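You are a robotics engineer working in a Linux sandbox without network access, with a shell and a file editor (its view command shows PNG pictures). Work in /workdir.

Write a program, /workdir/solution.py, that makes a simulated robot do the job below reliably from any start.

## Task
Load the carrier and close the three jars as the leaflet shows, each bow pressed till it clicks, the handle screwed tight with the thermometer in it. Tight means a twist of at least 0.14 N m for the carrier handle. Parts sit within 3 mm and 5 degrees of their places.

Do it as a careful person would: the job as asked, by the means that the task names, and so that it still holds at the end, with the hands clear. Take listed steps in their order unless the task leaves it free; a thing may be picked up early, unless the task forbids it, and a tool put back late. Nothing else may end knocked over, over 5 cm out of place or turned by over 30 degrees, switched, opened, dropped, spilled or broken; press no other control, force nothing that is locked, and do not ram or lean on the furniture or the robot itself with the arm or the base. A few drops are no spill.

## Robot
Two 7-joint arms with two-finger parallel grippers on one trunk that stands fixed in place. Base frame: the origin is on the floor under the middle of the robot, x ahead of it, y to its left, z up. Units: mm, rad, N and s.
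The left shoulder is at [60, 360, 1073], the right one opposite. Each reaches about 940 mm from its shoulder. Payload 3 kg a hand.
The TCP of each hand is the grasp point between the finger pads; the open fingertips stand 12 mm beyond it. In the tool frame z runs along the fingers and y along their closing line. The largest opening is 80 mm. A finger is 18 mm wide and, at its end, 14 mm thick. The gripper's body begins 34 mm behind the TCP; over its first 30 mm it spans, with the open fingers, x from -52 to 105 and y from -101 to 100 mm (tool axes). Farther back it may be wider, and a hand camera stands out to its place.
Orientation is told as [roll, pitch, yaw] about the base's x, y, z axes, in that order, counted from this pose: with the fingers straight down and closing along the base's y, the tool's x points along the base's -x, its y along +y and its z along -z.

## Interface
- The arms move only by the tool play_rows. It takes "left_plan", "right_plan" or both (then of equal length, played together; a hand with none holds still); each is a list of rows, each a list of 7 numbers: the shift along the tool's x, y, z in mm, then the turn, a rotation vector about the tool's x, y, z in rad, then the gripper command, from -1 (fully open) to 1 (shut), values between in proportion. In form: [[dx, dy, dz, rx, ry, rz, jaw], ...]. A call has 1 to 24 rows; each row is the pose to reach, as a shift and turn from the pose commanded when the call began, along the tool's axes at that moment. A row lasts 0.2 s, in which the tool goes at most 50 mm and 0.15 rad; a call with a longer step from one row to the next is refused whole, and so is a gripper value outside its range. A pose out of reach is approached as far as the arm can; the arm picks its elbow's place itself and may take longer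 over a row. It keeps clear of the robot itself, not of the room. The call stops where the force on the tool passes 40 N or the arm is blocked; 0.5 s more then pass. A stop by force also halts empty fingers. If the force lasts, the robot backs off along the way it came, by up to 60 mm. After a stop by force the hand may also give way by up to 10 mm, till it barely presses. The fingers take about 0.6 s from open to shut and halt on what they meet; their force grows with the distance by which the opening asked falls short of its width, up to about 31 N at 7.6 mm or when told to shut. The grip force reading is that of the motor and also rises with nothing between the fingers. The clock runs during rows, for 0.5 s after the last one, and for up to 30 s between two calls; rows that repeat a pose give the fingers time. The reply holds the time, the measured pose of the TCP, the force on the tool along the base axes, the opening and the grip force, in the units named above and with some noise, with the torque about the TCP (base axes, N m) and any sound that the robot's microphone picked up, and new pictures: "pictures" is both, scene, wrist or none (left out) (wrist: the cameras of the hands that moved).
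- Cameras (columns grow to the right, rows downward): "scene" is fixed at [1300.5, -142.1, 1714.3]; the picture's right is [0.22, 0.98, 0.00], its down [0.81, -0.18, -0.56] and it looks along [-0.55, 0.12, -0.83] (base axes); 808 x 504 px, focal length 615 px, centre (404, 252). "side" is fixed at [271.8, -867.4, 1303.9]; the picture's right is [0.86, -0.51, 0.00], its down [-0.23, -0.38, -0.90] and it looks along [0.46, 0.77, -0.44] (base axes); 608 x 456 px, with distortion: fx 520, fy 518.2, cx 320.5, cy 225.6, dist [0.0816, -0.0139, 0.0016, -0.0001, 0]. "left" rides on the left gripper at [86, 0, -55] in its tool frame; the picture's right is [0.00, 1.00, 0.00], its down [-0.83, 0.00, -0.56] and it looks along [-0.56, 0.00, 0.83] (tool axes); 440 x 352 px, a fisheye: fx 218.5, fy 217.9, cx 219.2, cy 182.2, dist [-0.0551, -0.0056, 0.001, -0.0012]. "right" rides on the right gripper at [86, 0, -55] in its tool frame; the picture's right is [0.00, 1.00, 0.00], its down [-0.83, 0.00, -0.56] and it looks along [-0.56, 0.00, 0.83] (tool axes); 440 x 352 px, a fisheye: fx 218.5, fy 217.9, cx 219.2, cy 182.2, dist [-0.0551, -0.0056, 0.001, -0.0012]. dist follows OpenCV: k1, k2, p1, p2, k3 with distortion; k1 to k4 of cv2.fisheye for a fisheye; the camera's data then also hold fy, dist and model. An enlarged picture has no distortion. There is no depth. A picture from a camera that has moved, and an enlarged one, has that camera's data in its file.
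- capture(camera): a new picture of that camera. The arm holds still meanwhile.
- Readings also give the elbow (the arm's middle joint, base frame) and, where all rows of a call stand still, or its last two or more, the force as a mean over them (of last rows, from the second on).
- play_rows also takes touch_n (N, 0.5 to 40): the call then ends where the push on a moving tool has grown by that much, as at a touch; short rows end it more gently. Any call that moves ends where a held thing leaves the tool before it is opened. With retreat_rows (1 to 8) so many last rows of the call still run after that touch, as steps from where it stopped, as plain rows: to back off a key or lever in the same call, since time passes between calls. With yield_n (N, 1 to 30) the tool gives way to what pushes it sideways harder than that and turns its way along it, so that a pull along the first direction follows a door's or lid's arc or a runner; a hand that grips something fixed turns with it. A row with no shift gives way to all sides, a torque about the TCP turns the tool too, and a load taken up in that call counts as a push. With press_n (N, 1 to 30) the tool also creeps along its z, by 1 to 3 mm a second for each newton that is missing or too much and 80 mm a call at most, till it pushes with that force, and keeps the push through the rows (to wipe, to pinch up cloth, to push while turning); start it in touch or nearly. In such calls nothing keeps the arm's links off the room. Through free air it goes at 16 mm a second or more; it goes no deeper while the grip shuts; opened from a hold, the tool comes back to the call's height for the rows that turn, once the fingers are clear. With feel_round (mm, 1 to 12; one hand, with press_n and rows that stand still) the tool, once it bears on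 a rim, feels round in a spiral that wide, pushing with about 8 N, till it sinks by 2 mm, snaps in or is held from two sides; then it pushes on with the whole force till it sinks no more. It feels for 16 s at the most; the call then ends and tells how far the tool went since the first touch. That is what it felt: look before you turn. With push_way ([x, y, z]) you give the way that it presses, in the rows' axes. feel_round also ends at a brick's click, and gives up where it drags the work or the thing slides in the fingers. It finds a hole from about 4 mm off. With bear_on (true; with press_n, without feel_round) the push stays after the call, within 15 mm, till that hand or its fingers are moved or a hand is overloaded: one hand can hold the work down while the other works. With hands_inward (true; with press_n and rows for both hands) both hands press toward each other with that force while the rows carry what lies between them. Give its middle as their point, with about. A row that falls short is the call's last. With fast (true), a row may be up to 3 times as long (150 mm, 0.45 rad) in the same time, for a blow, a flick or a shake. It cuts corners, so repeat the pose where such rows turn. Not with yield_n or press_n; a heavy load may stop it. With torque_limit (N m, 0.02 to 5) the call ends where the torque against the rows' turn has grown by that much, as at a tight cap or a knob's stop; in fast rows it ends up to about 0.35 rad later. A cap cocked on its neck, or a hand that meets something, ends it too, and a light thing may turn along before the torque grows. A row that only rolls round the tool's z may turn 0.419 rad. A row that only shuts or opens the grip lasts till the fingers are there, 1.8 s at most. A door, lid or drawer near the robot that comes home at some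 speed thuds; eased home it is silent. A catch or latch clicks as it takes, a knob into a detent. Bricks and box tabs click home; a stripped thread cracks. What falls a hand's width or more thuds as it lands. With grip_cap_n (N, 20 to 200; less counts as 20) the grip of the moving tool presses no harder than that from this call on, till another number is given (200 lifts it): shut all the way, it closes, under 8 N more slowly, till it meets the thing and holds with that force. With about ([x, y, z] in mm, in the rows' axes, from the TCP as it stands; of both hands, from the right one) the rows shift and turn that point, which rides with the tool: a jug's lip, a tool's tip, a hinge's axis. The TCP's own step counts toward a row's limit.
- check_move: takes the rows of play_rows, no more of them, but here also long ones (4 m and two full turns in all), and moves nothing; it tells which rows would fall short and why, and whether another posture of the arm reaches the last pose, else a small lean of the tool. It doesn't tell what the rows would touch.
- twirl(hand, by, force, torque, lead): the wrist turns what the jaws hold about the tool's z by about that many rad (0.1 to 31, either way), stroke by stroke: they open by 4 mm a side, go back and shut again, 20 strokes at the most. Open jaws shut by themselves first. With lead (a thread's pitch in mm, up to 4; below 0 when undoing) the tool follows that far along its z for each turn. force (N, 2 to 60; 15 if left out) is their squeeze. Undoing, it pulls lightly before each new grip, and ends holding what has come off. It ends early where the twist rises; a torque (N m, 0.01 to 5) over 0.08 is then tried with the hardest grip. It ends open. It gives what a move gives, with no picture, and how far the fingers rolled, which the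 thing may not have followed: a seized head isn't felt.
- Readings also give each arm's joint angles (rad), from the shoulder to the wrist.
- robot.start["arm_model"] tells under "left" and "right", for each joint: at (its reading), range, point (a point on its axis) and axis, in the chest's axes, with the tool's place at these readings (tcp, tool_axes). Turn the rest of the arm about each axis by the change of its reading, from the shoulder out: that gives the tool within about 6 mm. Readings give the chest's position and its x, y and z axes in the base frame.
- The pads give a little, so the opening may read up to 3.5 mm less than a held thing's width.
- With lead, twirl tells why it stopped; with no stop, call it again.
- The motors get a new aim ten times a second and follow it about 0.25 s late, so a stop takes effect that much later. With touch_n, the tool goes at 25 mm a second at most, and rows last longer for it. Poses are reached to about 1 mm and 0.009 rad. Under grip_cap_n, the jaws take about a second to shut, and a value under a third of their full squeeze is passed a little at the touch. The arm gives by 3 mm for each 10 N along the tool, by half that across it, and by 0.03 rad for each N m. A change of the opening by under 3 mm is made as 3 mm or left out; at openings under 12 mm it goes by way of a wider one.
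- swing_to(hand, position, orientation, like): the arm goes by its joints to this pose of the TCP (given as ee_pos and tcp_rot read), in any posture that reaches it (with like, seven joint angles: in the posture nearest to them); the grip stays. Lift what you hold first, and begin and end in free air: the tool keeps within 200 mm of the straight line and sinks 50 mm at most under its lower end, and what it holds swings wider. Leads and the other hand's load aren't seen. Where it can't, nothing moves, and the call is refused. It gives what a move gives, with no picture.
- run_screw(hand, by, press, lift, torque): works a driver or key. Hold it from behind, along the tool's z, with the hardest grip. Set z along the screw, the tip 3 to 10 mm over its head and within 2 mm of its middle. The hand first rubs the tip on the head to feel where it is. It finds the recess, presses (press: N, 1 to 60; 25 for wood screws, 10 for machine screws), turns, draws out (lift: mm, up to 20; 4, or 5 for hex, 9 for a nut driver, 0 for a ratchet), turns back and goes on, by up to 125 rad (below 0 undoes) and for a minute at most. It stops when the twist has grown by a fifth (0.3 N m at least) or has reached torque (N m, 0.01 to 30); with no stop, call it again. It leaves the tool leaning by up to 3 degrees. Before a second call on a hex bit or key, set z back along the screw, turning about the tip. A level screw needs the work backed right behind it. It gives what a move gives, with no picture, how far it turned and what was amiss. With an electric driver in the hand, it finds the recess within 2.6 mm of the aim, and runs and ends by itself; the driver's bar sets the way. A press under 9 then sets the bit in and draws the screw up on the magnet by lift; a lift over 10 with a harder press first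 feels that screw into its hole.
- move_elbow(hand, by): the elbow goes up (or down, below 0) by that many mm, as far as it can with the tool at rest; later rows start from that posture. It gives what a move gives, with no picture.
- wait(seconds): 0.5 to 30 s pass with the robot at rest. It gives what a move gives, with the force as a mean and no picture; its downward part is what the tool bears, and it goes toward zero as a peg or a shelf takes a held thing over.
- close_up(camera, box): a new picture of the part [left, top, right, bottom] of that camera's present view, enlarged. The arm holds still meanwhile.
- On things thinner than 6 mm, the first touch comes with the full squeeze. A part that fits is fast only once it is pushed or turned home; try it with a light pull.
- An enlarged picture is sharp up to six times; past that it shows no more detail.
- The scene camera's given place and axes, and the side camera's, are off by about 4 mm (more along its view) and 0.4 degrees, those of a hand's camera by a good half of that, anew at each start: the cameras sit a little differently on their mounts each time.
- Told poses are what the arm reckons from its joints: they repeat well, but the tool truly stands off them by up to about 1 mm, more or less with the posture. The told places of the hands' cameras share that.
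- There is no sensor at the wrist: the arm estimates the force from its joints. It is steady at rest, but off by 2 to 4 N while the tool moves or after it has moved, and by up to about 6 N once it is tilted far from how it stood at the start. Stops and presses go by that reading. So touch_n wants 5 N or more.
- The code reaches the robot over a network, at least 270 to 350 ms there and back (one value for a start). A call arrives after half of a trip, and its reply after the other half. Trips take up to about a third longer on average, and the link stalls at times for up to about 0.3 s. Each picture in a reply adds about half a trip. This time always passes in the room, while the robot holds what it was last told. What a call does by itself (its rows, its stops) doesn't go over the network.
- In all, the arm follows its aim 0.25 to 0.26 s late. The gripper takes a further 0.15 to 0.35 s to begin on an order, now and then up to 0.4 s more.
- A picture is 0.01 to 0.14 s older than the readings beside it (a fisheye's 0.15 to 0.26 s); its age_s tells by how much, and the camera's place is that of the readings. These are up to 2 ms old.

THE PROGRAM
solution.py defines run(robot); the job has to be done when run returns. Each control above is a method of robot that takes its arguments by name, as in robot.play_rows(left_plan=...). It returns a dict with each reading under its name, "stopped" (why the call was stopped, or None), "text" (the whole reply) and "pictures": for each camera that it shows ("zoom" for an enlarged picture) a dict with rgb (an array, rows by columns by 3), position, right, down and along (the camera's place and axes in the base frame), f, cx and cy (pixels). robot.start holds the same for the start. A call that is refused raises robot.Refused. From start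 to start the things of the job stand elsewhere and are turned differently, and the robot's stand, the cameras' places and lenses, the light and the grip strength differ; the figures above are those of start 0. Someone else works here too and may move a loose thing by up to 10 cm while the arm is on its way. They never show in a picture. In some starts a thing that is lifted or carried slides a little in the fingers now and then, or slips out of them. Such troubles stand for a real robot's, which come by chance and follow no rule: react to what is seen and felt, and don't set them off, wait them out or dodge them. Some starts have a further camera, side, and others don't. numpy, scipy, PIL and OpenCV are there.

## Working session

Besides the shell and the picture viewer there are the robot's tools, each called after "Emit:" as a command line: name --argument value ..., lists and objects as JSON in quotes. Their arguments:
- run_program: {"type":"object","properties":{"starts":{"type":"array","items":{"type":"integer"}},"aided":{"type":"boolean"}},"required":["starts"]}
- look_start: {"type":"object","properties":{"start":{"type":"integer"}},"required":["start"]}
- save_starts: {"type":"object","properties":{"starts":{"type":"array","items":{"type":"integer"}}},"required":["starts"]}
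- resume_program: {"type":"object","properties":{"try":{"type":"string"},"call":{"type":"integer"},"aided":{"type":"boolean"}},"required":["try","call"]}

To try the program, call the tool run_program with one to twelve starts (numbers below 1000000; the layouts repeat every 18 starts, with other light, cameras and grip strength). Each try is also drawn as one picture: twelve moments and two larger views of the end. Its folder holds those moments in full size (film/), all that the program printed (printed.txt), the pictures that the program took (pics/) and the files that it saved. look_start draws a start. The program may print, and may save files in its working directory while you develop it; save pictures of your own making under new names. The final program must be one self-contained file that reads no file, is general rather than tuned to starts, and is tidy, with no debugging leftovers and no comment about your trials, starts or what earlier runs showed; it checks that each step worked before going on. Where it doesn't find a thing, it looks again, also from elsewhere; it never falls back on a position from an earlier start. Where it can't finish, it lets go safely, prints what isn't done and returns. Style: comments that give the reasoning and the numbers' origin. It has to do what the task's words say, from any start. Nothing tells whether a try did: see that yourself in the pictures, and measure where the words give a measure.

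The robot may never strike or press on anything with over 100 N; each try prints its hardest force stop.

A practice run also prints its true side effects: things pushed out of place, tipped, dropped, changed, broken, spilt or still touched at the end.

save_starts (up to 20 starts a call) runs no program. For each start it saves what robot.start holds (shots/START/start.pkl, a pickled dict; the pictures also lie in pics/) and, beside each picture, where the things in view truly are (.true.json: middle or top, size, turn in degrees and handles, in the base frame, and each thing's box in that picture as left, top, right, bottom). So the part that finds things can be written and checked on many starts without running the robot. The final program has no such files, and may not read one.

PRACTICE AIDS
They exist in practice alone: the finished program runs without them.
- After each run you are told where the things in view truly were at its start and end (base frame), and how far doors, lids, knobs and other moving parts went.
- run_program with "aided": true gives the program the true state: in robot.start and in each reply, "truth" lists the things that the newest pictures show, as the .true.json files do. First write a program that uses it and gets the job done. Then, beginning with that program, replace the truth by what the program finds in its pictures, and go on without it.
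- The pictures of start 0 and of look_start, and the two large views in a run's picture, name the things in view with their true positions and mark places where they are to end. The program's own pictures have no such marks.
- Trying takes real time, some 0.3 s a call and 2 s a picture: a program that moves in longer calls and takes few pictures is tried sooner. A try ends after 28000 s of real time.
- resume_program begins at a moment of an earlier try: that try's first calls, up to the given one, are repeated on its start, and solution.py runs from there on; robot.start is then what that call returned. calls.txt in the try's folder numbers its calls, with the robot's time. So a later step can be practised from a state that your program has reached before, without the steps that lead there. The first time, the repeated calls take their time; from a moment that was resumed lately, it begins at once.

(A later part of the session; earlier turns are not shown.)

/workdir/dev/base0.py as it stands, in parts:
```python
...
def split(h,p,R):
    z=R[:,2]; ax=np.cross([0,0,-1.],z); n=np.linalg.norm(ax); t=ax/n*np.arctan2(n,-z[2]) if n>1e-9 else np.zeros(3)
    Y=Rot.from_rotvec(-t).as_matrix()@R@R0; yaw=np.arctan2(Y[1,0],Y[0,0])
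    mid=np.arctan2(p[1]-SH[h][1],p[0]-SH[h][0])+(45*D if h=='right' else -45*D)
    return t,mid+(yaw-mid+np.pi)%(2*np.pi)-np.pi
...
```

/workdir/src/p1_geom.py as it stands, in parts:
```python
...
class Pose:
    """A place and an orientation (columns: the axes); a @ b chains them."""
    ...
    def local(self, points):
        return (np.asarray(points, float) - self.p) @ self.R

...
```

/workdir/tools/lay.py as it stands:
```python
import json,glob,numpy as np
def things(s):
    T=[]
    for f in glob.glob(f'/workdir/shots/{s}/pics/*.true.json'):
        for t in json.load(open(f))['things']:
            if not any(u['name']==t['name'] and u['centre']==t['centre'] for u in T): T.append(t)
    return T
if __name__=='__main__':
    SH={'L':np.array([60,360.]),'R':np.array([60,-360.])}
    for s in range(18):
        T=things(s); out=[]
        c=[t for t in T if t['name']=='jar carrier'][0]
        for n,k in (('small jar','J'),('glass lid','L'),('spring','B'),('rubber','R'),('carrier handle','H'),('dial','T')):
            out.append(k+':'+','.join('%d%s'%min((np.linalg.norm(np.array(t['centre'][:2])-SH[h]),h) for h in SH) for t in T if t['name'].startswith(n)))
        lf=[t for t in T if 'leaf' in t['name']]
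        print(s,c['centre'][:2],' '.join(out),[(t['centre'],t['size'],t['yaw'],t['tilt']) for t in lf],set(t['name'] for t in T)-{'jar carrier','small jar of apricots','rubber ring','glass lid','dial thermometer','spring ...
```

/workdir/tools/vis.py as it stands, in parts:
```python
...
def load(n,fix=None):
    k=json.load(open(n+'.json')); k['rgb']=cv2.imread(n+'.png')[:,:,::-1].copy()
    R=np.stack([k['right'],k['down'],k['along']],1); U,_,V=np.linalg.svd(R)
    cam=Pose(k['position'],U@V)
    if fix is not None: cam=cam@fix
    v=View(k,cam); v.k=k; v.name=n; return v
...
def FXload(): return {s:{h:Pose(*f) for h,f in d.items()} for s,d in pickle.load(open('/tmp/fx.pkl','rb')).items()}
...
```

View /workdir/start0/pics/000_scene.png

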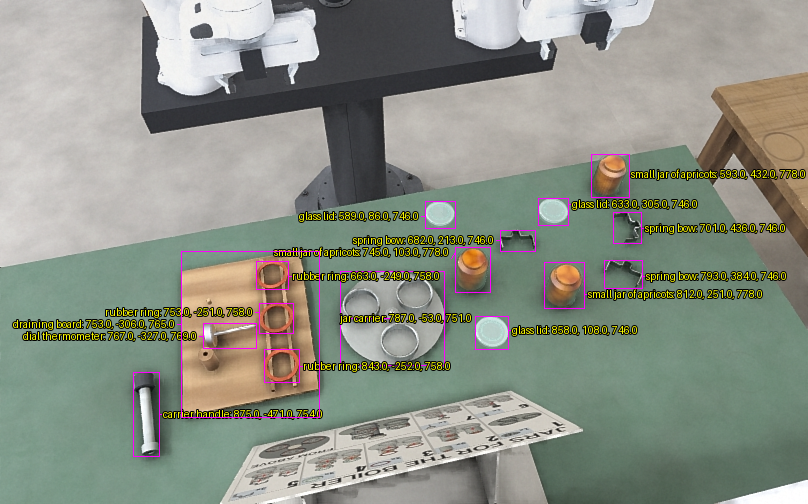

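```bash
cd /workdir; for f in e6 e7 e8 e9 e10 e11; do echo "#### $f"; cat dev/$f.py; done | cut -c1-260
```

```text
#### e6
def run(robot):
    b=Bot(robot); L,R='left','right'; J=np.array([620.5,-37,821])
    b.rel(L,[0,0,50])
    C=np.array([599,319,740.]); u=uv((-172-90)*D)
    G=C+u*(-11+4.7)+[0,0,14]; R1=axes(x=-u,z=[0,0,-1])
    b.go(L,G+[0,0,40],R1)
    b.go(L,G,R1,step=10); b.zoom(L,G,45,'b0'); b.grip(L,0,1); b.zoom(L,G,45,'b1')
    b.rel(L,[0,0,120])
    H=np.array([520,0,950.]); s=np.sqrt(.5)
    R1=axes(x=[0,s,-s],z=[0,-s,-s]); R2=axes(x=[0,-s,-s],z=[0,s,-s])
    b.go(L,H,R1)
    T=H+R1@[-(11+3.5+12),0,8]
    b.go(R,T-R2[:,2]*60,R2,w=34); b.zoom(R,T,45,'b2'); b.tr('bow',H,R)
    b.fine(R,T,R2,step=10); b.zoom(R,T,45,'b3'); b.zoom(L,T,45,'b4')
    b.grip(R,0,1); b.grip(L,80,1); b.go(L,H-R1[:,2]*80,R1); b.zoom(R,T,45,'b6'); b.tr('bow',H,R)
    b.go(L,[500,250,980],tool())
    Rr=tool(7*D); b.go(R,J+[0,0,80],Rr); b.fine(R,J+[0,0,7+15.5+30],Rr); b.zoom(R,J,45,'b7'); b.tr('bow',J,R)
    b.go(R,J+[0,0,7+15.5+12],Rr,step=5,touch_n=8)
    for i in range(9):
        r=b.rel(R,[0,0,-2]); b.tr('bow',J,R)
        if i%3==2: b.zoom(R,J,45,f'c{i}')
        if r['right_wrist_force'][2]>28: break
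    b.grip(R,34,3); b.rel(R,[0,0,40]); b.zoom(R,J,45,'b8'); b.tr('bow',J,R)
#### e7
def run(robot):
    b=Bot(robot); L,R='left','right'; J=np.array([620.5,-37,821]); b.jaw[R]=1
    for i in range(9):
        r=b.rel(R,[0,0,-1.5]); 
        if 'click' in r['text']: log(r['text'],list(r.keys())); b.tr('bow',J,R); break
        if r['right_wrist_force'][2]>33: break
    b.rel(R,[0,0,6]); b.grip(R,34,3); b.rel(R,[0,0,40]); b.zoom(R,J,45,'b8'); b.tr('bow',J,R);b.tr('lid',J,R)
    b.rel(R,[0,0,60])
    b.go(R,[600,-450,950],tool(),w=50)
    t=b.tr('handle',np.array([660,-515.]),R); b.zoom(R,t['centre'],90,'h0')
    t=b.tr('thermo',np.array([604,-461.]),R); b.zoom(R,t['centre'],60,'t0')
#### e8
def run(robot):
    b=Bot(robot); L,R='left','right'
    C=np.array([660,-515,757.]); a=uv(-60*D)
    R1=axes(x=-a,z=[0,0,-1]); G=C+a*8+[0,0,4]
    b.go(R,G+[0,0,80],R1,w=36); b.go(R,G,R1,step=15); b.zoom(R,G,70,'h0'); b.grip(R,0,1); b.rel(R,[0,0,150]); b.zoom(R,G+[0,0,150],70,'h1'); b.tr('handle',C,R)
    H=np.array([520,-40,950.]); s=np.sqrt(.5)
    R2=axes(x=[0,s,-s],z=[0,-s,-s]); R1=axes(x=[0,-s,-s],z=[0,s,-s])
    b.go(R,H,R1); T=H+R1@[-(57-8),0,4-1.7]
    b.go(L,T-R2[:,2]*70,R2,w=50); b.zoom(L,T,70,'h2'); b.tr('handle',H,L)
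    b.go(L,T,R2,step=15); b.zoom(L,T,70,'h3'); b.grip(L,0,1); b.grip(R,50,3); b.go(R,H-R1[:,2]*80,R1); b.zoom(L,T+R2[:,2]*60,80,'h4'); b.tr('handle',H,L)
    b.go(R,[520,-330,980],tool())
    S=np.array([627.3,-93.4,763]); Rr=tool(-40*D)
    b.go(L,S+[0,0,122+90],Rr); b.go(L,S+[0,0,122+8],Rr); b.zoom(L,S+[0,0,10],35,'h5'); b.tr('handle',S,L); b.tr('carrier',S,L)
    b.go(L,S+[0,0,122-8],Rr,step=2,touch_n=6);  b.zoom(L,S+[0,0,10],35,'h6'); b.tr('handle',S,L)
    r=b.call('play_rows',left_plan=[[0,0,0,0,0,0,1]]*3,press_n=8,feel_round=4); b.tr('handle',S,L)
    for i in range(5):
        r=b.call('twirl',hand=L,by=12,force=25,torque=.2,lead=1.25); b.tr('handle',S,L); b.tr('carrier',S,L); b.zoom(L,S+[0,0,0],35,f'k{i}')
        if 'twist' in r['text'] or 'tight' in r['text']: break
#### e9
def run(robot):
    b=Bot(robot); L,R='left','right'
    S=np.array([623,-92,763.])
    # hold the carrier by the wall of a cup (only for this measurement)
    cup=S+58*uv((4+210)*D); d=uv(-115*D)
    Q=cup+d*31; Rr=tool(-25*D+0,0,0); Rr=Rot.from_rotvec(np.cross([0,0,1],d)*0).as_matrix()@Rr
    b.go(R,[560,-260,900],tool(-25*D,0,0),w=20)
    b.go(R,Q+[0,0,40],Rot.from_rotvec(uv(-25*D)*(25*D)).as_matrix()@Rr); 
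    b.go(R,Q+[0,0,3],None,step=10,touch_n=8); b.grip(R,0,1); b.zoom('scene',S,140,'s0')
    b.grip(L,0,1)
    for i in range(40):
        r=b.call('play_rows',left_plan=[[0,0,0,0,0,.06,1]]*3); t=b.tr('handle',S,L); c=b.tr('carrier',S,L)
        log('TQ',i,r['left_torque'],r['left_tcp_rot'][2],t['yaw'],c['yaw'],[l for l in r['text'].split('\n') if 'heard' in l])
        if 'heard' in r['text'] or r['stopped'] or abs(r['left_torque'][2])>1.5: break
#### e10
def run(robot):
    b=Bot(robot); L,R='left','right'
    def views(h,P,rad,name,lst):
        P=np.array(P,float)
        for i,(yaw,pitch,d) in enumerate(lst):
            b.look(h,P,tool(yaw*D,pitch*D),d); b.zoom(h,P,rad,f'{name}{i}')
    C=[746,38,755]
    b.go(R,[500,-400,1000],tool())
    views(L,C,100,'carL',[(-25,0,260),(-100,0,260),(50,0,260),(-25,20,260),(-25,-25,300),(-25,0,190)])
    views(L,[581,15,790],50,'jar',[(-30,0,200),(-100,0,200),(-30,34,200),(-30,-25,220),(-90,-45,220)])
    views(L,[578,105,748],36,'lid',[(-30,0,190),(-100,0,190),(-100,34,190),(-90,-25,220),(-90,-42,260)])
    r=b.call('check_move',left_plan=[[0,0,-100,0,0,0,1],[-600,0,-100,0,0,0,1],[0,0,-100,0,0,3,1]]); log(r['text'],list(r))
    b.go(L,[500,400,1000],tool())
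    views(R,C,100,'carR',[(25,0,260),(100,0,290),(-30,0,290),(25,-25,300)])
    views(R,[839,-387,758],75,'han',[(0,0,220),(70,0,220),(-60,0,220),(0,15,220)])
    views(R,[651,-419,752],55,'the',[(0,0,200),(70,0,200),(-70,0,200),(0,34,200),(160,0,200)])
    views(R,[718,-258,755],190,'boa',[(0,0,380),(70,0,380)])
    b.go(R,[500,-100,950],tool(0)); b.go(L,[500,300,950],tool(-90*D,-55*D)); b.zoom(L,[520,-100,1040],150,'hand0')
    b.go(R,[500,-100,950],tool(90*D)); b.zoom(L,[500,-100,1040],150,'hand1')
    b.go(L,[500,400,1000],tool()); b.go(R,[500,-400,1000],tool())
    # slide the carrier: cups at 180, 300, 60 degrees
    G=np.array([746-58,38+31,763.]); Rr=tool(0)
    b.go(L,G+[0,0,120],Rr,w=20); b.go(L,G+[0,0,2],Rr,step=20,touch_n=8); b.grip(L,0,1)
    b.rel(L,[60,0,0],step=8); b.rel(L,[0,40,0],step=8); b.rel(L,[0,0,3]); b.call('wait',seconds=1); b.rel(L,[0,0,-3]); b.grip(L,20,3); b.rel(L,[0,0,120])
#### e11
def run(robot):
    b=Bot(robot); L,R='left','right'
    def views(h,P,rad,name,lst):
        P=np.array(P,float)
        for i,(yaw,pitch,d) in enumerate(lst):
            b.look(h,P,tool(yaw*D,pitch*D),d); b.zoom(h,P,rad,f'{name}{i}')
    C=[746,38,755]
    r=robot.check_move(left_plan=[[0,0,-100,0,0,0,1],[-600,0,-100,0,0,0,1],[0,0,-100,0,0,3,1]]); log(r['text'],{k:v for k,v in r.items() if k!='truth'})
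    b.rel(L,[0,0,150])
    b.go(L,[500,400,1000],tool())
    views(R,C,100,'carR',[(25,0,260),(100,0,290),(-30,0,290),(25,-25,300)])
    views(R,[839,-387,758],75,'han',[(0,0,220),(70,0,220),(-60,0,220),(0,15,220)])
    views(R,[651,-419,752],55,'the',[(0,0,200),(70,0,200),(-70,0,200),(0,34,200),(160,0,200)])
    views(R,[718,-258,755],190,'boa',[(0,0,380),(70,0,380)])
    b.go(R,[500,-100,950],tool(0)); b.go(L,[500,300,950],tool(-90*D,-55*D)); b.zoom(L,[520,-100,1040],150,'hand0')
    b.go(R,[500,-100,950],tool(90*D)); b.zoom(L,[500,-100,1040],150,'hand1')
    b.go(L,[500,400,1000],tool()); b.go(R,[500,-400,1000],tool())
    # slide the carrier: cups at 180, 300, 60 degrees
    G=np.array([746-58,38+31,763.]); Rr=tool(0)
    b.go(L,G+[0,0,120],Rr,w=20); b.go(L,G+[0,0,2],Rr,step=20,touch_n=8); b.grip(L,0,1)
    b.rel(L,[60,0,0],step=8); b.rel(L,[0,40,0],step=8); b.rel(L,[0,0,3]); b.call('wait',seconds=1); b.rel(L,[0,0,-3]); b.grip(L,20,3); b.rel(L,[0,0,120])
```

```bash
cd /workdir; ls runs/010_start14 runs/011_start14 runs/008_start14; tail -30 runs/010_start14/log.txt | cut -c1-330
```

```text
runs/008_start14:
b0.json
b0.png
b1.json
b1.png
b2.json
b2.png
b3.json
b3.png
b4.json
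b4.png
b6.json
b6.png
b7.json
b7.png
b8.json
b8.png
c2.json
c2.png
c5.json
c5.png
c8.json
c8.png
calls.txt
film
film.png
log.txt
pics
printed.txt
solution.py

runs/010_start14:
calls.txt
film
film.png
h0.json
h0.png
h1.json
h1.png
h2.json
h2.png
h3.json
h3.png
h4.json
h4.png
h5.json
h5.png
h6.json
h6.png
k0.json
k0.png
k1.json
k1.png
k2.json
k2.png
log.txt
pics
printed.txt
solution.py

runs/011_start14:
calls.txt
film
film.png
log.txt
pics
printed.txt
s0.json
s0.png
solution.py
     t=249.9 p=[520.6, -329.6, 979.8] rot=[-0.007, 0.0, 0.0] F=[-0.3, 0.5, 0.7] T=[0.03, 0.05, 0.09] w=50.2 g=0.0 stop=None 
22 play_rows {'left_plan': (12, [-57.74, 107.3, 69.08, -0.34, 0.73, -0.83, 1.0])}
     t=253.1 p=[628.4, -92.5, 973.3] rot=[0.003, 0.005, -0.696] F=[-1.0, 0.0, -0.6] T=[-0.11, -0.22, 0.16] w=31.6 g=38.2 stop=None 
23 play_rows {'left_plan': (2, [0.0, 0.0, 82.0, 0.0, 0.0, -0.0, 1.0])}
     t=254.4 p=[628.3, -93.2, 891.9] rot=[0.002, 0.002, -0.696] F=[-0.4, -0.6, 0.1] T=[0.17, -0.08, 0.1] w=31.6 g=38.0 stop=None 
h5 [np.float64(178.5784246627722), np.float64(111.9909709903292), np.float64(257.4887685193693), np.float64(190.90131484692628)] 5.28 times; it has an f, cx and cy of its own
TRUTH {'name': 'carrier handle', 'centre': [626.0, -92.0, 832.0], 'size': [32.0, 30.0, 130.0], 'yaw': -130.0, 'tilt': 2, 'foot_top_z': [766.0, 898.0]}
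TRUTH {'name': 'jar carrier', 'centre': [627.0, -93.0, 751.0], 'size': [184.0, 184.0, 23.0], 'yaw': 7.0, 'tilt': 0, 'foot_top_z': [740.0, 763.0]}
27 play_rows {'left_plan': (8, [0.0, 0.0, 16.0, 0.0, 0.0, 0.0, 1.0]), 'touch_n': 6}
     t=258.2 p=[628.3, -92.5, 882.0] rot=[0.0, 0.006, -0.696] F=[-1.2, -0.2, 0.3] T=[-0.06, -0.15, 0.13] w=31.6 g=38.2 stop=stopped in row 8 (left hand): the force on the tool changed by as much as was asked; the commanded pose now lies on the row's line, as far along as the tool got stopped in row 8 (left hand): the force on th
h6 [np.float64(176.37973867531832), np.float64(116.23307555972595), np.float64(258.8766779240677), np.float64(198.7300148084753)] 5.03 times; it has an f, cx and cy of its own
TRUTH {'name': 'carrier handle', 'centre': [625.0, -90.0, 823.0], 'size': [32.0, 30.0, 130.0], 'yaw': -130.0, 'tilt': 0, 'foot_top_z': [758.0, 888.0]}
30 play_rows {'left_plan': (3, [0, 0, 0, 0, 0, 0, 1]), 'press_n': 8, 'feel_round': 4}
     t=276.6 p=[627.6, -93.1, 881.3] rot=[-0.002, 0.004, -0.694] F=[-5.0, -1.6, 8.1] T=[0.1, -0.15, 0.13] w=31.6 g=37.7 stop=None the left tool went since the first touch: [-0.7, -0.6, -0.7]
TRUTH {'name': 'carrier handle', 'centre': [624.0, -91.0, 823.0], 'size': [32.0, 30.0, 130.0], 'yaw': -130.0, 'tilt': 0, 'foot_top_z': [758.0, 888.0]}
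32 twirl {'hand': 'left', 'by': 12, 'force': 25, 'torque': 0.2, 'lead': 1.25}
     t=320.8 p=[624.0, -91.6, 879.8] rot=[-0.012, 0.005, 3.002] F=[-1.0, -0.4, -0.1] T=[0.05, -0.12, 0.08] w=48.6 g=0.0 stop=None fingers rolled: 12.008 | strokes: 5
TRUTH {'name': 'carrier handle', 'centre': [623.0, -92.0, 821.0], 'size': [32.0, 30.0, 130.0], 'yaw': -98.0, 'tilt': 0, 'foot_top_z': [756.0, 886.0]}
TRUTH {'name': 'jar carrier', 'centre': [623.0, -92.0, 751.0], 'size': [184.0, 184.0, 23.0], 'yaw': 4.0, 'tilt': 0, 'foot_top_z': [740.0, 763.0]}
k0 [np.float64(182.2546471540465), np.float64(109.84848516148213), np.float64(262.4004667745082), np.float64(189.9943047819438)] 5.18 times; it has an f, cx and cy of its own
36 twirl {'hand': 'left', 'by': 12, 'force': 25, 'torque': 0.2, 'lead': 1.25}
     t=376.4 p=[623.4, -91.0, 878.6] rot=[-0.007, 0.017, -2.719] F=[-1.2, -0.9, -0.1] T=[0.1, -0.11, -0.02] w=48.6 g=0.1 stop=None fingers rolled: 12.008 | strokes: 5
TRUTH {'name': 'carrier handle', 'centre': [623.0, -92.0, 818.0], 'size': [32.0, 30.0, 130.0], 'yaw': -65.0, 'tilt': 0, 'foot_top_z': [753.0, 883.0]}
TRUTH {'name': 'jar carrier', 'centre': [623.0, -92.0, 751.0], 'size': [184.0, 184.0, 23.0], 'yaw': 4.0, 'tilt': 0, 'foot_top_z': [740.0, 763.0]}
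k1 [np.float64(184.40039795291617), np.float64(112.82772514906844), np.float64(264.54965441909314), np.float64(192.9769816152454)] 5.14 times; it has an f, cx and cy of its own
40 twirl {'hand': 'left', 'by': 12, 'force': 25, 'torque': 0.2, 'lead': 1.25}
     t=403.9 p=[623.7, -91.0, 878.2] rot=[0.021, 0.01, -1.246] F=[-0.7, -1.4, -0.1] T=[0.15, -0.12, 0.02] w=49.3 g=0.1 stop=the twist at the wrist rose to the torque asked for fingers rolled: 1.1 | strokes: 3 | stopped: the twist at the wrist rose to the torque asked for
TRUTH {'name': 'carrier handle', 'centre': [623.0, -91.0, 818.0], 'size': [32.0, 30.0, 130.0], 'yaw': -144.0, 'tilt': 0, 'foot_top_z': [753.0, 883.0]}
TRUTH {'name': 'jar carrier', 'centre': [623.0, -91.0, 751.0], 'size': [184.0, 184.0, 23.0], 'yaw': -7.0, 'tilt': 0, 'foot_top_z': [740.0, 763.0]}
k2 [np.float64(179.79057203103216), np.float64(118.65946336570937), np.float64(259.1249381241698), np.float64(197.99382945884702)] 5.31 times; it has an f, cx and cy of its own
```

```bash
cd /workdir; grep -a TQ runs/011_start14/log.txt | cut -c1-120; cat runs/011_start14/printed.txt; cat dev/e5.py | cut -c1-240; cat dev/e4.py | cut -c1-240
```

```text
TQ 0 [0.0, -0.15, -0.02] -2.814 -66.0 6.0 []
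TQ 1 [0.04, -0.17, 0.08] -2.876 -70.0 6.0 []
TQ 2 [0.04, -0.14, 0.12] -2.934 -73.0 6.0 []
TQ 3 [-0.05, -0.03, 0.09] -2.998 -76.0 6.0 []
TQ 4 [0.05, -0.32, 0.17] -3.053 -79.0 6.0 []
TQ 5 [0.07, -0.09, 0.17] -3.116 -83.0 6.0 []
TQ 6 [0.19, -0.18, 0.04] 3.107 -86.0 6.0 []
TQ 7 [-0.02, -0.13, 0.16] 3.042 -90.0 6.0 []
TQ 8 [-0.11, -0.21, -0.02] 2.984 -93.0 6.0 []
TQ 9 [-0.26, -0.13, 0.07] 2.929 -96.0 6.0 []
TQ 10 [0.13, -0.13, 0.03] 2.871 -100.0 6.0 []
TQ 11 [-0.01, -0.15, 0.22] 2.805 -104.0 6.0 []
TQ 12 [0.11, -0.01, 0.24] 2.756 -106.0 6.0 []
TQ 13 [0.13, 0.16, 0.55] 2.702 -109.0 6.0 []
TQ 14 [0.39, 0.04, 0.92] 2.653 -112.0 5.0 []
TQ 15 [0.0, 0.24, 1.21] 2.606 -114.0 5.0 []
TQ 16 [0.31, 0.43, 1.28] 2.548 -117.0 3.0 []
TQ 17 [0.23, 0.42, 1.7] 2.501 -120.0 0.0 []
def run(robot):
    t00=time.time()
    b=Bot(robot); L,R='left','right'; J=np.array([620.5,-37,821])
    b.go(L,[600,100,900],tool(),w=78)
    log('SERVO')
    for i in range(14):
        r=b.rel(L,[.15,0,0]); log('E',np.round(b.pose(L)[0]-b.cmd(L)[0],2),r['left_tcp_rot'],r['left_joint angles'])
    for i in range(3):
        r=b.grip(L,78,2); log('E',np.round(b.pose(L)[0]-b.cmd(L)[0],2),r['left_tcp_rot'],r['left_joint angles'])
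    for i in range(8):
        r=b.rel(L,[0,0,-2]); log('E',np.round(b.pose(L)[0]-b.cmd(L)[0],2),r['left_tcp_rot'],r['left_joint angles'])
    log('TIME',time.time()-t00)
    C=np.array([583,389,740.])
    for hh in (150,100,60,35):
        t=b.tr('bow',C); C[:2]=t['centre'][:2]; u=uv((t['yaw']-90)*D)
        G=C+u*(-11+4.7)+[0,0,13]; R1=axes(x=-u,z=[0,0,-1])
        b.go(L,G+[0,0,hh],R1)
    log('TIME',time.time()-t00)
    b.go(L,G,R1,step=10); b.zoom(L,G,45,'b0'); b.grip(L,0,1); b.zoom(L,G,45,'b1')
    b.rel(L,[0,0,120])
    H=np.array([520,0,950.]); s=np.sqrt(.5)
    R1=axes(x=[0,s,-s],z=[0,-s,-s]); R2=axes(x=[0,-s,-s],z=[0,s,-s])
    b.go(L,H,R1)
    T=H+R1@[-(11+3.5+12),0,7]
    b.go(R,T-R2[:,2]*60,R2,w=34); b.zoom(R,T,45,'b2'); b.tr('bow',H,R)
    b.fine(R,T,R2,step=10); b.zoom(R,T,45,'b3'); b.zoom(L,T,45,'b4');b.zoom('scene',T,130,'b5')
    b.grip(R,0,1); b.grip(L,80,1); b.go(L,H-R1[:,2]*80,R1); b.zoom(R,T,45,'b6'); b.tr('bow',H,R)
    b.go(L,[500,250,980],tool())
    Rr=tool(7*D); b.go(R,J+[0,0,80],Rr); b.fine(R,J+[0,0,7+15.5+30],Rr); b.zoom(R,J,45,'b7'); b.tr('bow',J,R)
    log('TIME',time.time()-t00)
def run(robot):
    b=Bot(robot); L,R='left','right'
    P=np.array([646,-320,758.5]); J=np.array([620.3,-36.6,821])
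    Rr=tool(-10*D); off=Rr@[0,-26,0]
    b.go(R,P+off+[0,0,40],Rr,w=20); b.fine(R,P+off+[0,0,11.3],Rr,step=10)
    b.grip(R,0,1); b.rel(R,[0,0,100]); b.go(R,J+off+[0,0,40],Rr); b.fine(R,J+off+[0,0,16],Rr)
    b.zoom(R,J,40,'r0'); b.tr('ring',J,R)
    b.fine(R,J+off+[0,0,12.5],Rr);b.zoom(R,J,40,'r1'); b.tr('ring',J,R)
    b.grip(R,12,4);b.zoom(R,J,40,'r2'); b.tr('ring',J,R)
    b.rel(R,[0,0,40]);b.zoom(R,J,40,'r3'); b.tr('ring',J,R)
    b.go(R,[560,-330,950],tool(0,0),w=80)
    P=np.array([653,62,740.]); Rr=tool(0)
    b.go(L,P+[0,0,120],tool(-70*D)); Rr=tool(-70*D)
    b.fine(L,P+[0,0,14],Rr); b.grip(L,0,1); b.rel(L,[0,0,110]); b.fine(L,J+[0,0,20],Rr); b.zoom(L,J,40,'l0'); b.tr('lid',J,L)
    b.go(L,J+[0,0,5],Rr,step=2,touch_n=6); b.zoom(L,J,40,'l1'); b.grip(L,70,3); b.rel(L,[0,0,60]);b.zoom(L,J,40,'l2'); b.tr('lid',J,L); b.tr('ring',J,L)
    # bow
    C=np.array([583,389,740.]); u=uv((-171-90)*D); 
    G=C+u*(-11+4.7)+[0,0,13]; R1=axes(x=-u,z=[0,0,-1])
    b.go(L,G+[0,0,130],tool(0),w=78); b.go(L,G+[0,0,60],R1); b.fine(L,G,R1); b.zoom(L,G,45,'b0'); b.grip(L,0,1); b.zoom(L,G,45,'b1')
    b.rel(L,[0,0,120])
    H=np.array([520,0,950.]); s=np.sqrt(.5)
    R1=axes(x=[0,s,-s],z=[0,-s,-s]); R2=axes(x=[0,-s,-s],z=[0,s,-s])
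    b.go(L,H,R1); b.fine(L,H,R1)
    T=H+R1@[-(11+3.5+12),0,7]
    b.go(R,T-R2[:,2]*60,R2,w=34); b.zoom(R,T,45,'b2'); b.tr('bow',H,R)
    b.fine(R,T,R2,step=10); b.zoom(R,T,45,'b3'); b.zoom(L,T,45,'b4');b.zoom('scene',T,130,'b5')
    b.grip(R,0,1); b.grip(L,80,1); b.go(L,H-R1[:,2]*80,R1); b.zoom(R,T,45,'b6'); b.tr('bow',H,R)
    b.go(L,[500,250,980],tool())
    Rr=tool(7*D); b.go(R,J+[0,0,80],Rr); b.fine(R,J+[0,0,8+15.5+30],Rr); b.zoom(R,J,45,'b7'); b.tr('bow',J,R)
```

```bash
cd /workdir; cat > /tmp/m1.py <<'E'
import cv2,numpy as np
ims=[cv2.resize(cv2.imread(f'/workdir/shots/{s}/pics/'+[f for f in __import__('os').listdir(f'/workdir/shots/{s}/pics') if f.endswith('scene.png')][0]),(606,378),interpolation=cv2.INTER_AREA) for s in (3,7,8,12,14,17)]
cv2.imwrite('/tmp/m.png',np.vstack([np.hstack(ims[i:i+2]) for i in (0,2,4)]))
E
python3 /tmp/m1.py
```

```text
(no output)
```

View /tmp/m.png

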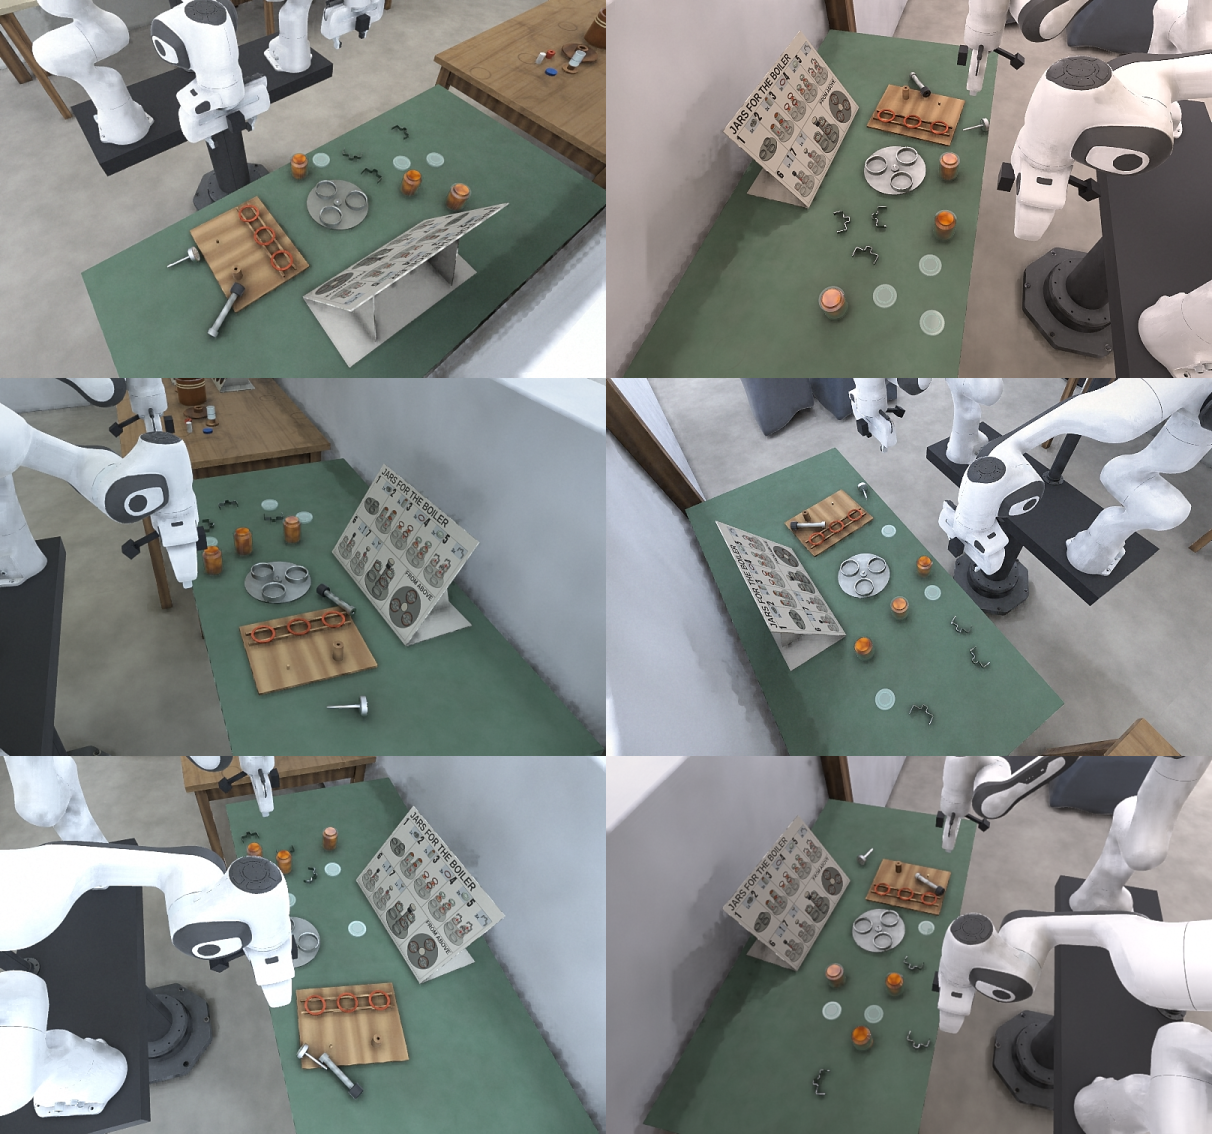

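```bash
cd /workdir; cat > /tmp/c1.py <<'E'
import pickle,glob,numpy as np
from scipy.spatial.transform import Rotation as Rot
np.set_printoptions(precision=2,suppress=True,linewidth=200)
for f in sorted(glob.glob('shots/*/start.pkl'),key=lambda f:int(f.split('/')[1])):
    s=pickle.load(open(f,'rb')); out=[f.split('/')[1],s['chest position'],list(s['pictures'])]
    for h in('left','right'):
        if h not in s['pictures']: continue
        k=s['pictures'][h]; R=Rot.from_euler('xyz',s[h+'_tcp_rot']).as_matrix()@np.diag([-1,1,-1.])
        out+=[np.round(R.T@(np.array(k['position'])-s[h+'_ee_pos'])),R.T@k['along'],k['rgb'].shape[:2],k['f'],k['cx'],k['cy'],k.get('model')]; break
    print(*out, np.round(s['left_ee_pos']),np.round(s['right_ee_pos']))
print(s.keys()); print({k:v for k,v in s['pictures']['left'].items() if k!='rgb'}); print(s['arm_model']['left'])
E
python3 /tmp/c1.py
```

```text
0 [0.1, -0.1, 1072.9] ['scene', 'right', 'left', 'side'] [ 85.   0. -55.] [-0.56  0.    0.83] (352, 440) 218.5 219.2 182.2 fisheye [ 555.  303. 1080.] [ 480. -198. 1044.]
1 [0.1, -0.1, 1073.2] ['scene', 'right', 'left', 'side'] [ 85.   2. -56.] [-0.56 -0.    0.83] (352, 440) 218.5 219.2 182.2 fisheye [ 485.  232. 1058.] [ 636. -166. 1084.]
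2 [-0.1, -0.0, 1073.1] ['scene', 'right', 'left', 'side'] [ 85.  -2. -56.] [-0.56  0.    0.83] (352, 440) 218.5 219.2 182.2 fisheye [ 559.  176. 1057.] [ 479. -254. 1008.]
3 [-0.1, 0.1, 1073.0] ['scene', 'right', 'left', 'side'] [ 85.  -1. -56.] [-0.56  0.    0.83] (352, 440) 218.5 219.2 182.2 fisheye [ 471.  280. 1063.] [ 605. -192. 1048.]
4 [-0.1, -0.0, 1073.0] ['scene', 'right', 'left', 'side'] [ 87.  -0. -56.] [-0.56  0.    0.83] (352, 440) 218.5 219.2 182.2 fisheye [549. 243. 977.] [ 631. -184.  996.]
5 [-0.2, 0.0, 1073.1] ['scene', 'right', 'left', 'side'] [ 86.  -2. -55.] [-0.56 -0.    0.83] (352, 440) 218.5 219.2 182.2 fisheye [563. 332. 984.] [ 642. -173. 1049.]
6 [-0.0, 0.1, 1073.1] ['scene', 'right', 'left', 'side'] [ 87.  -1. -56.] [-0.56  0.    0.83] (352, 440) 218.5 219.2 182.2 fisheye [ 604.  143. 1078.] [ 554. -346. 1023.]
7 [-0.1, 0.1, 1073.1] ['scene', 'right', 'left', 'side'] [ 84.  -0. -55.] [-0.56  0.    0.83] (352, 440) 218.5 219.2 182.2 fisheye [ 473.  294. 1061.] [ 592. -122.  995.]
8 [0.1, -0.1, 1073.1] ['scene', 'right', 'left', 'side'] [ 87.   0. -55.] [-0.56  0.    0.83] (352, 440) 218.5 219.2 182.2 fisheye [ 498.  316. 1062.] [ 498. -153. 1002.]
9 [0.1, -0.2, 1073.0] ['scene', 'right', 'left', 'side'] [ 85.   1. -55.] [-0.56  0.    0.83] (352, 440) 218.5 219.2 182.2 fisheye [554. 156. 976.] [ 448. -304. 1080.]
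10 [0.0, -0.1, 1073.1] ['scene', 'right', 'left', 'side'] [ 84.  -1. -56.] [-0.56  0.    0.83] (352, 440) 218.5 219.2 182.2 fisheye [ 478.  191. 1065.] [ 558. -187.  982.]
11 [0.0, 0.0, 1073.0] ['scene', 'right', 'left', 'side'] [ 84.   1. -56.] [-0.56 -0.    0.83] (352, 440) 218.5 219.2 182.2 fisheye [ 606.  334. 1020.] [ 578. -222. 1008.]
12 [-0.2, -0.1, 1073.2] ['scene', 'right', 'left', 'side'] [ 85.   1. -55.] [-0.56 -0.    0.83] (352, 440) 218.5 219.2 182.2 fisheye [ 582.  217. 1027.] [ 551. -271. 1070.]
13 [-0.0, -0.2, 1073.1] ['scene', 'right', 'left', 'side'] [ 84.  -0. -55.] [-0.56  0.    0.83] (352, 440) 218.5 219.2 182.2 fisheye [436. 275. 989.] [ 650. -181. 1059.]
14 [-0.0, 0.1, 1073.3] ['scene', 'right', 'left', 'side'] [ 84.   0. -55.] [-0.56  0.    0.83] (352, 440) 218.5 219.2 182.2 fisheye [ 625.  213. 1030.] [ 543. -331. 1058.]
15 [0.1, 0.0, 1073.0] ['scene', 'right', 'left', 'side'] [ 87.  -1. -55.] [-0.56  0.    0.83] (352, 440) 218.5 219.2 182.2 fisheye [ 554.  258. 1070.] [ 513. -273. 1037.]
16 [0.1, -0.0, 1073.0] ['scene', 'right', 'left', 'side'] [ 85.  -2. -55.] [-0.56  0.    0.83] (352, 440) 218.5 219.2 182.2 fisheye [512. 179. 990.] [ 487. -246. 1008.]
17 [-0.1, -0.0, 1072.8] ['scene', 'right', 'left', 'side'] [ 86.   2. -56.] [-0.56  0.    0.83] (352, 440) 218.5 219.2 182.2 fisheye [501. 238. 992.] [ 594. -305.  997.]
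dict_keys(['stopped', 'text', 'time', 'left_ee_pos', 'left_tcp_rot', 'left_wrist_force', 'left_torque', 'left_gripper_width', 'left_grip_force', 'left_joint angles', 'left_elbow', 'right_ee_pos', 'right_tcp_rot', 'right_wrist_force', 'right_torque', 'right_gripper_width', 'right_grip_force', 'right_joint angles', 'right_elbow', 'chest position', 'chest axes', 'pictures', 'arm_model'])
{'position': array([ 415.2,  240.5, 1047.9]), 'right': array([-0.,  1.,  0.]), 'down': array([0.83, 0.  , 0.56]), 'along': array([ 0.56,  0.  , -0.83]), 'f': 218.5, 'cx': 219.2, 'cy': 182.2, 'fy': 217.9, 'dist': array([-0.06, -0.01,  0.  , -0.  ]), 'model': 'fisheye', 'age_s': 0.207}
{'at': [0.17314, -0.16284, 0.09529, 2.4754, 0.02182, 0.82921, 0.25237], 'range': [[-2.86234, 2.86234], [-1.72788, 1.72788], [-2.86234, 2.86234], [0.10472, 3.03687], [-2.86234, 2.86234], [-0.57596, 3.12414], [-3.64774, 2.07694]], 'point': [[60.0, 360.0, 0.0], [60.0, 360.0, 0.0], [9.5, 368.8, 311.8], [88.0, 347.1, 325.1], [415.5, 260.7, 126.4], [415.5, 260.7, 126.4], [500.7, 238.7, 19.3]], 'axis': [[0.0, 0.0, -1.0], [0.1722, 0.9851, 0.0], [0.1598, -0.0279, -0.9868], [0.2639, 0.9644, 0.0154], [-0.7135, 0.1844, 0.6759], [0.2496, 0.9683, -0.0007], [0.0008, 0.0005, 1.0]], 'slides': [False, False, False, False, False, False, False], 'tcp': [500.6, 238.6, -80.7], 'tool_axes': [[-1.0, -0.0001, 0.0008], [-0.0001, 1.0, -0.0005], [-0.0008, -0.0005, -1.0]]}
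```

Emit:
save_starts --starts '[1001,20002,300003,400004,500005,777777]'

```text
shots/1001: start.pkl, pics/000_scene.true.json, pics/000_right.true.json, pics/000_left.true.json, pics/000_side.true.json
shots/20002: start.pkl, pics/000_scene.true.json, pics/000_right.true.json, pics/000_left.true.json, pics/000_side.true.json
shots/300003: start.pkl, pics/000_scene.true.json, pics/000_right.true.json, pics/000_left.true.json, pics/000_side.true.json
shots/400004: start.pkl, pics/000_scene.true.json, pics/000_right.true.json, pics/000_left.true.json, pics/000_side.true.json
shots/500005: start.pkl, pics/000_scene.true.json, pics/000_right.true.json, pics/000_left.true.json, pics/000_side.true.json
shots/777777: start.pkl, pics/000_scene.true.json, pics/000_right.true.json, pics/000_left.true.json, pics/000_side.true.json
```

```bash
cd /workdir; python3 /tmp/c1.py | sed -n 19,24p; python3 - <<'E'
import sys; sys.path.insert(0,'tools')
from lay import *
for s in (1001,1001%18,20002,20002%18):
    print(s,[(t['name'][-5:],t['centre'],t['yaw']) for t in sorted(things(s),key=lambda t:t['name']) if t['name'][-5:] in('rrier','andle','meter')])
E
python3 - <<'E'
exec(open('/workdir/tools/vis.py').read())
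for s,d in FXload().items():
    for h,f in d.items():
        k=json.load(open(f'/workdir/runs/016_start{s}/sur_{h[0]}0.json')); v=load(f'/workdir/runs/016_start{s}/sur_{h[0]}0',f)
        T=Pose(k['tcp'],k['R']); print(s,h,T.local(k['position']),T.local(v.eye),v.size,k['f'])
E
```

```text
1001 [-0.2, -0.2, 1073.1] ['scene', 'right', 'left', 'side'] [ 85.  -1. -55.] [-0.56 -0.    0.83] (352, 440) 218.5 219.2 182.2 fisheye [ 503.  311. 1018.] [ 401. -605.  976.]
20002 [-0.1, -0.1, 1072.9] ['scene', 'right', 'left', 'side'] [ 86.   2. -56.] [-0.56  0.    0.83] (352, 440) 218.5 219.2 182.2 fisheye [ 508.  222. 1075.] [ 487. -195. 1071.]
300003 [-0.1, 0.0, 1072.9] ['scene', 'right', 'left', 'side'] [ 87.   0. -56.] [-0.56 -0.    0.83] (352, 440) 218.5 219.2 182.2 fisheye [556. 245. 986.] [ 460. -256. 1008.]
400004 [0.0, 0.1, 1073.0] ['scene', 'right', 'left', 'side'] [ 84.   1. -55.] [-0.56 -0.    0.83] (352, 440) 218.5 219.2 182.2 fisheye [ 530.  376. 1015.] [ 493. -164. 1072.]
500005 [0.1, -0.2, 1073.2] ['scene', 'right', 'left', 'side'] [ 86.   2. -55.] [-0.56  0.    0.83] (352, 440) 218.5 219.2 182.2 fisheye [ 551.  317. 1022.] [ 523. -158. 1044.]
777777 [0.1, 0.0, 1073.0] ['scene', 'right', 'left', 'side'] [ 86.   2. -56.] [-0.56  0.    0.83] (352, 440) 218.5 219.2 182.2 fisheye [ 633.  170. 1074.] [ 570. -321. 1038.]
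1001 [('andle', [794.0, -347.0, 762.0], 111.0), ('meter', [842.0, -134.0, 761.0], -144.0), ('rrier', [750.0, 0.0, 751.0], -90.0)]
11 [('andle', [794.0, -347.0, 762.0], 111.0), ('meter', [842.0, -134.0, 761.0], -144.0), ('rrier', [750.0, 0.0, 751.0], -90.0)]
20002 [('andle', [725.0, -363.0, 757.0], 23.0), ('meter', [758.0, -286.0, 769.0], 111.0), ('rrier', [776.0, 34.0, 751.0], -97.0)]
4 [('andle', [725.0, -363.0, 757.0], 23.0), ('meter', [758.0, -286.0, 769.0], 111.0), ('rrier', [776.0, 34.0, 751.0], -97.0)]
0 left [ 87.31  -0.36 -55.38] [ 88.21  -0.14 -54.09] [440 440] 352.7
0 right [ 86.34  -0.21 -55.16] [ 90.61  -1.15 -54.9 ] [440 440] 352.7
1 left [ 86.04  -1.95 -55.5 ] [ 84.52  -2.14 -53.6 ] [440 440] 352.7
1 right [ 85.32  -0.43 -55.73] [ 88.74  -1.22 -59.39] [440 440] 352.7
2 left [ 86.54   1.57 -54.58] [ 84.55   0.07 -53.78] [440 440] 352.7
2 right [ 86.88   0.79 -55.14] [ 86.34   0.26 -53.27] [440 440] 352.7
3 left [ 86.17   1.67 -54.97] [ 83.51   1.28 -49.63] [440 440] 352.7
3 right [ 86.64   1.1  -54.68] [ 87.82   0.95 -54.59] [440 440] 352.7
```

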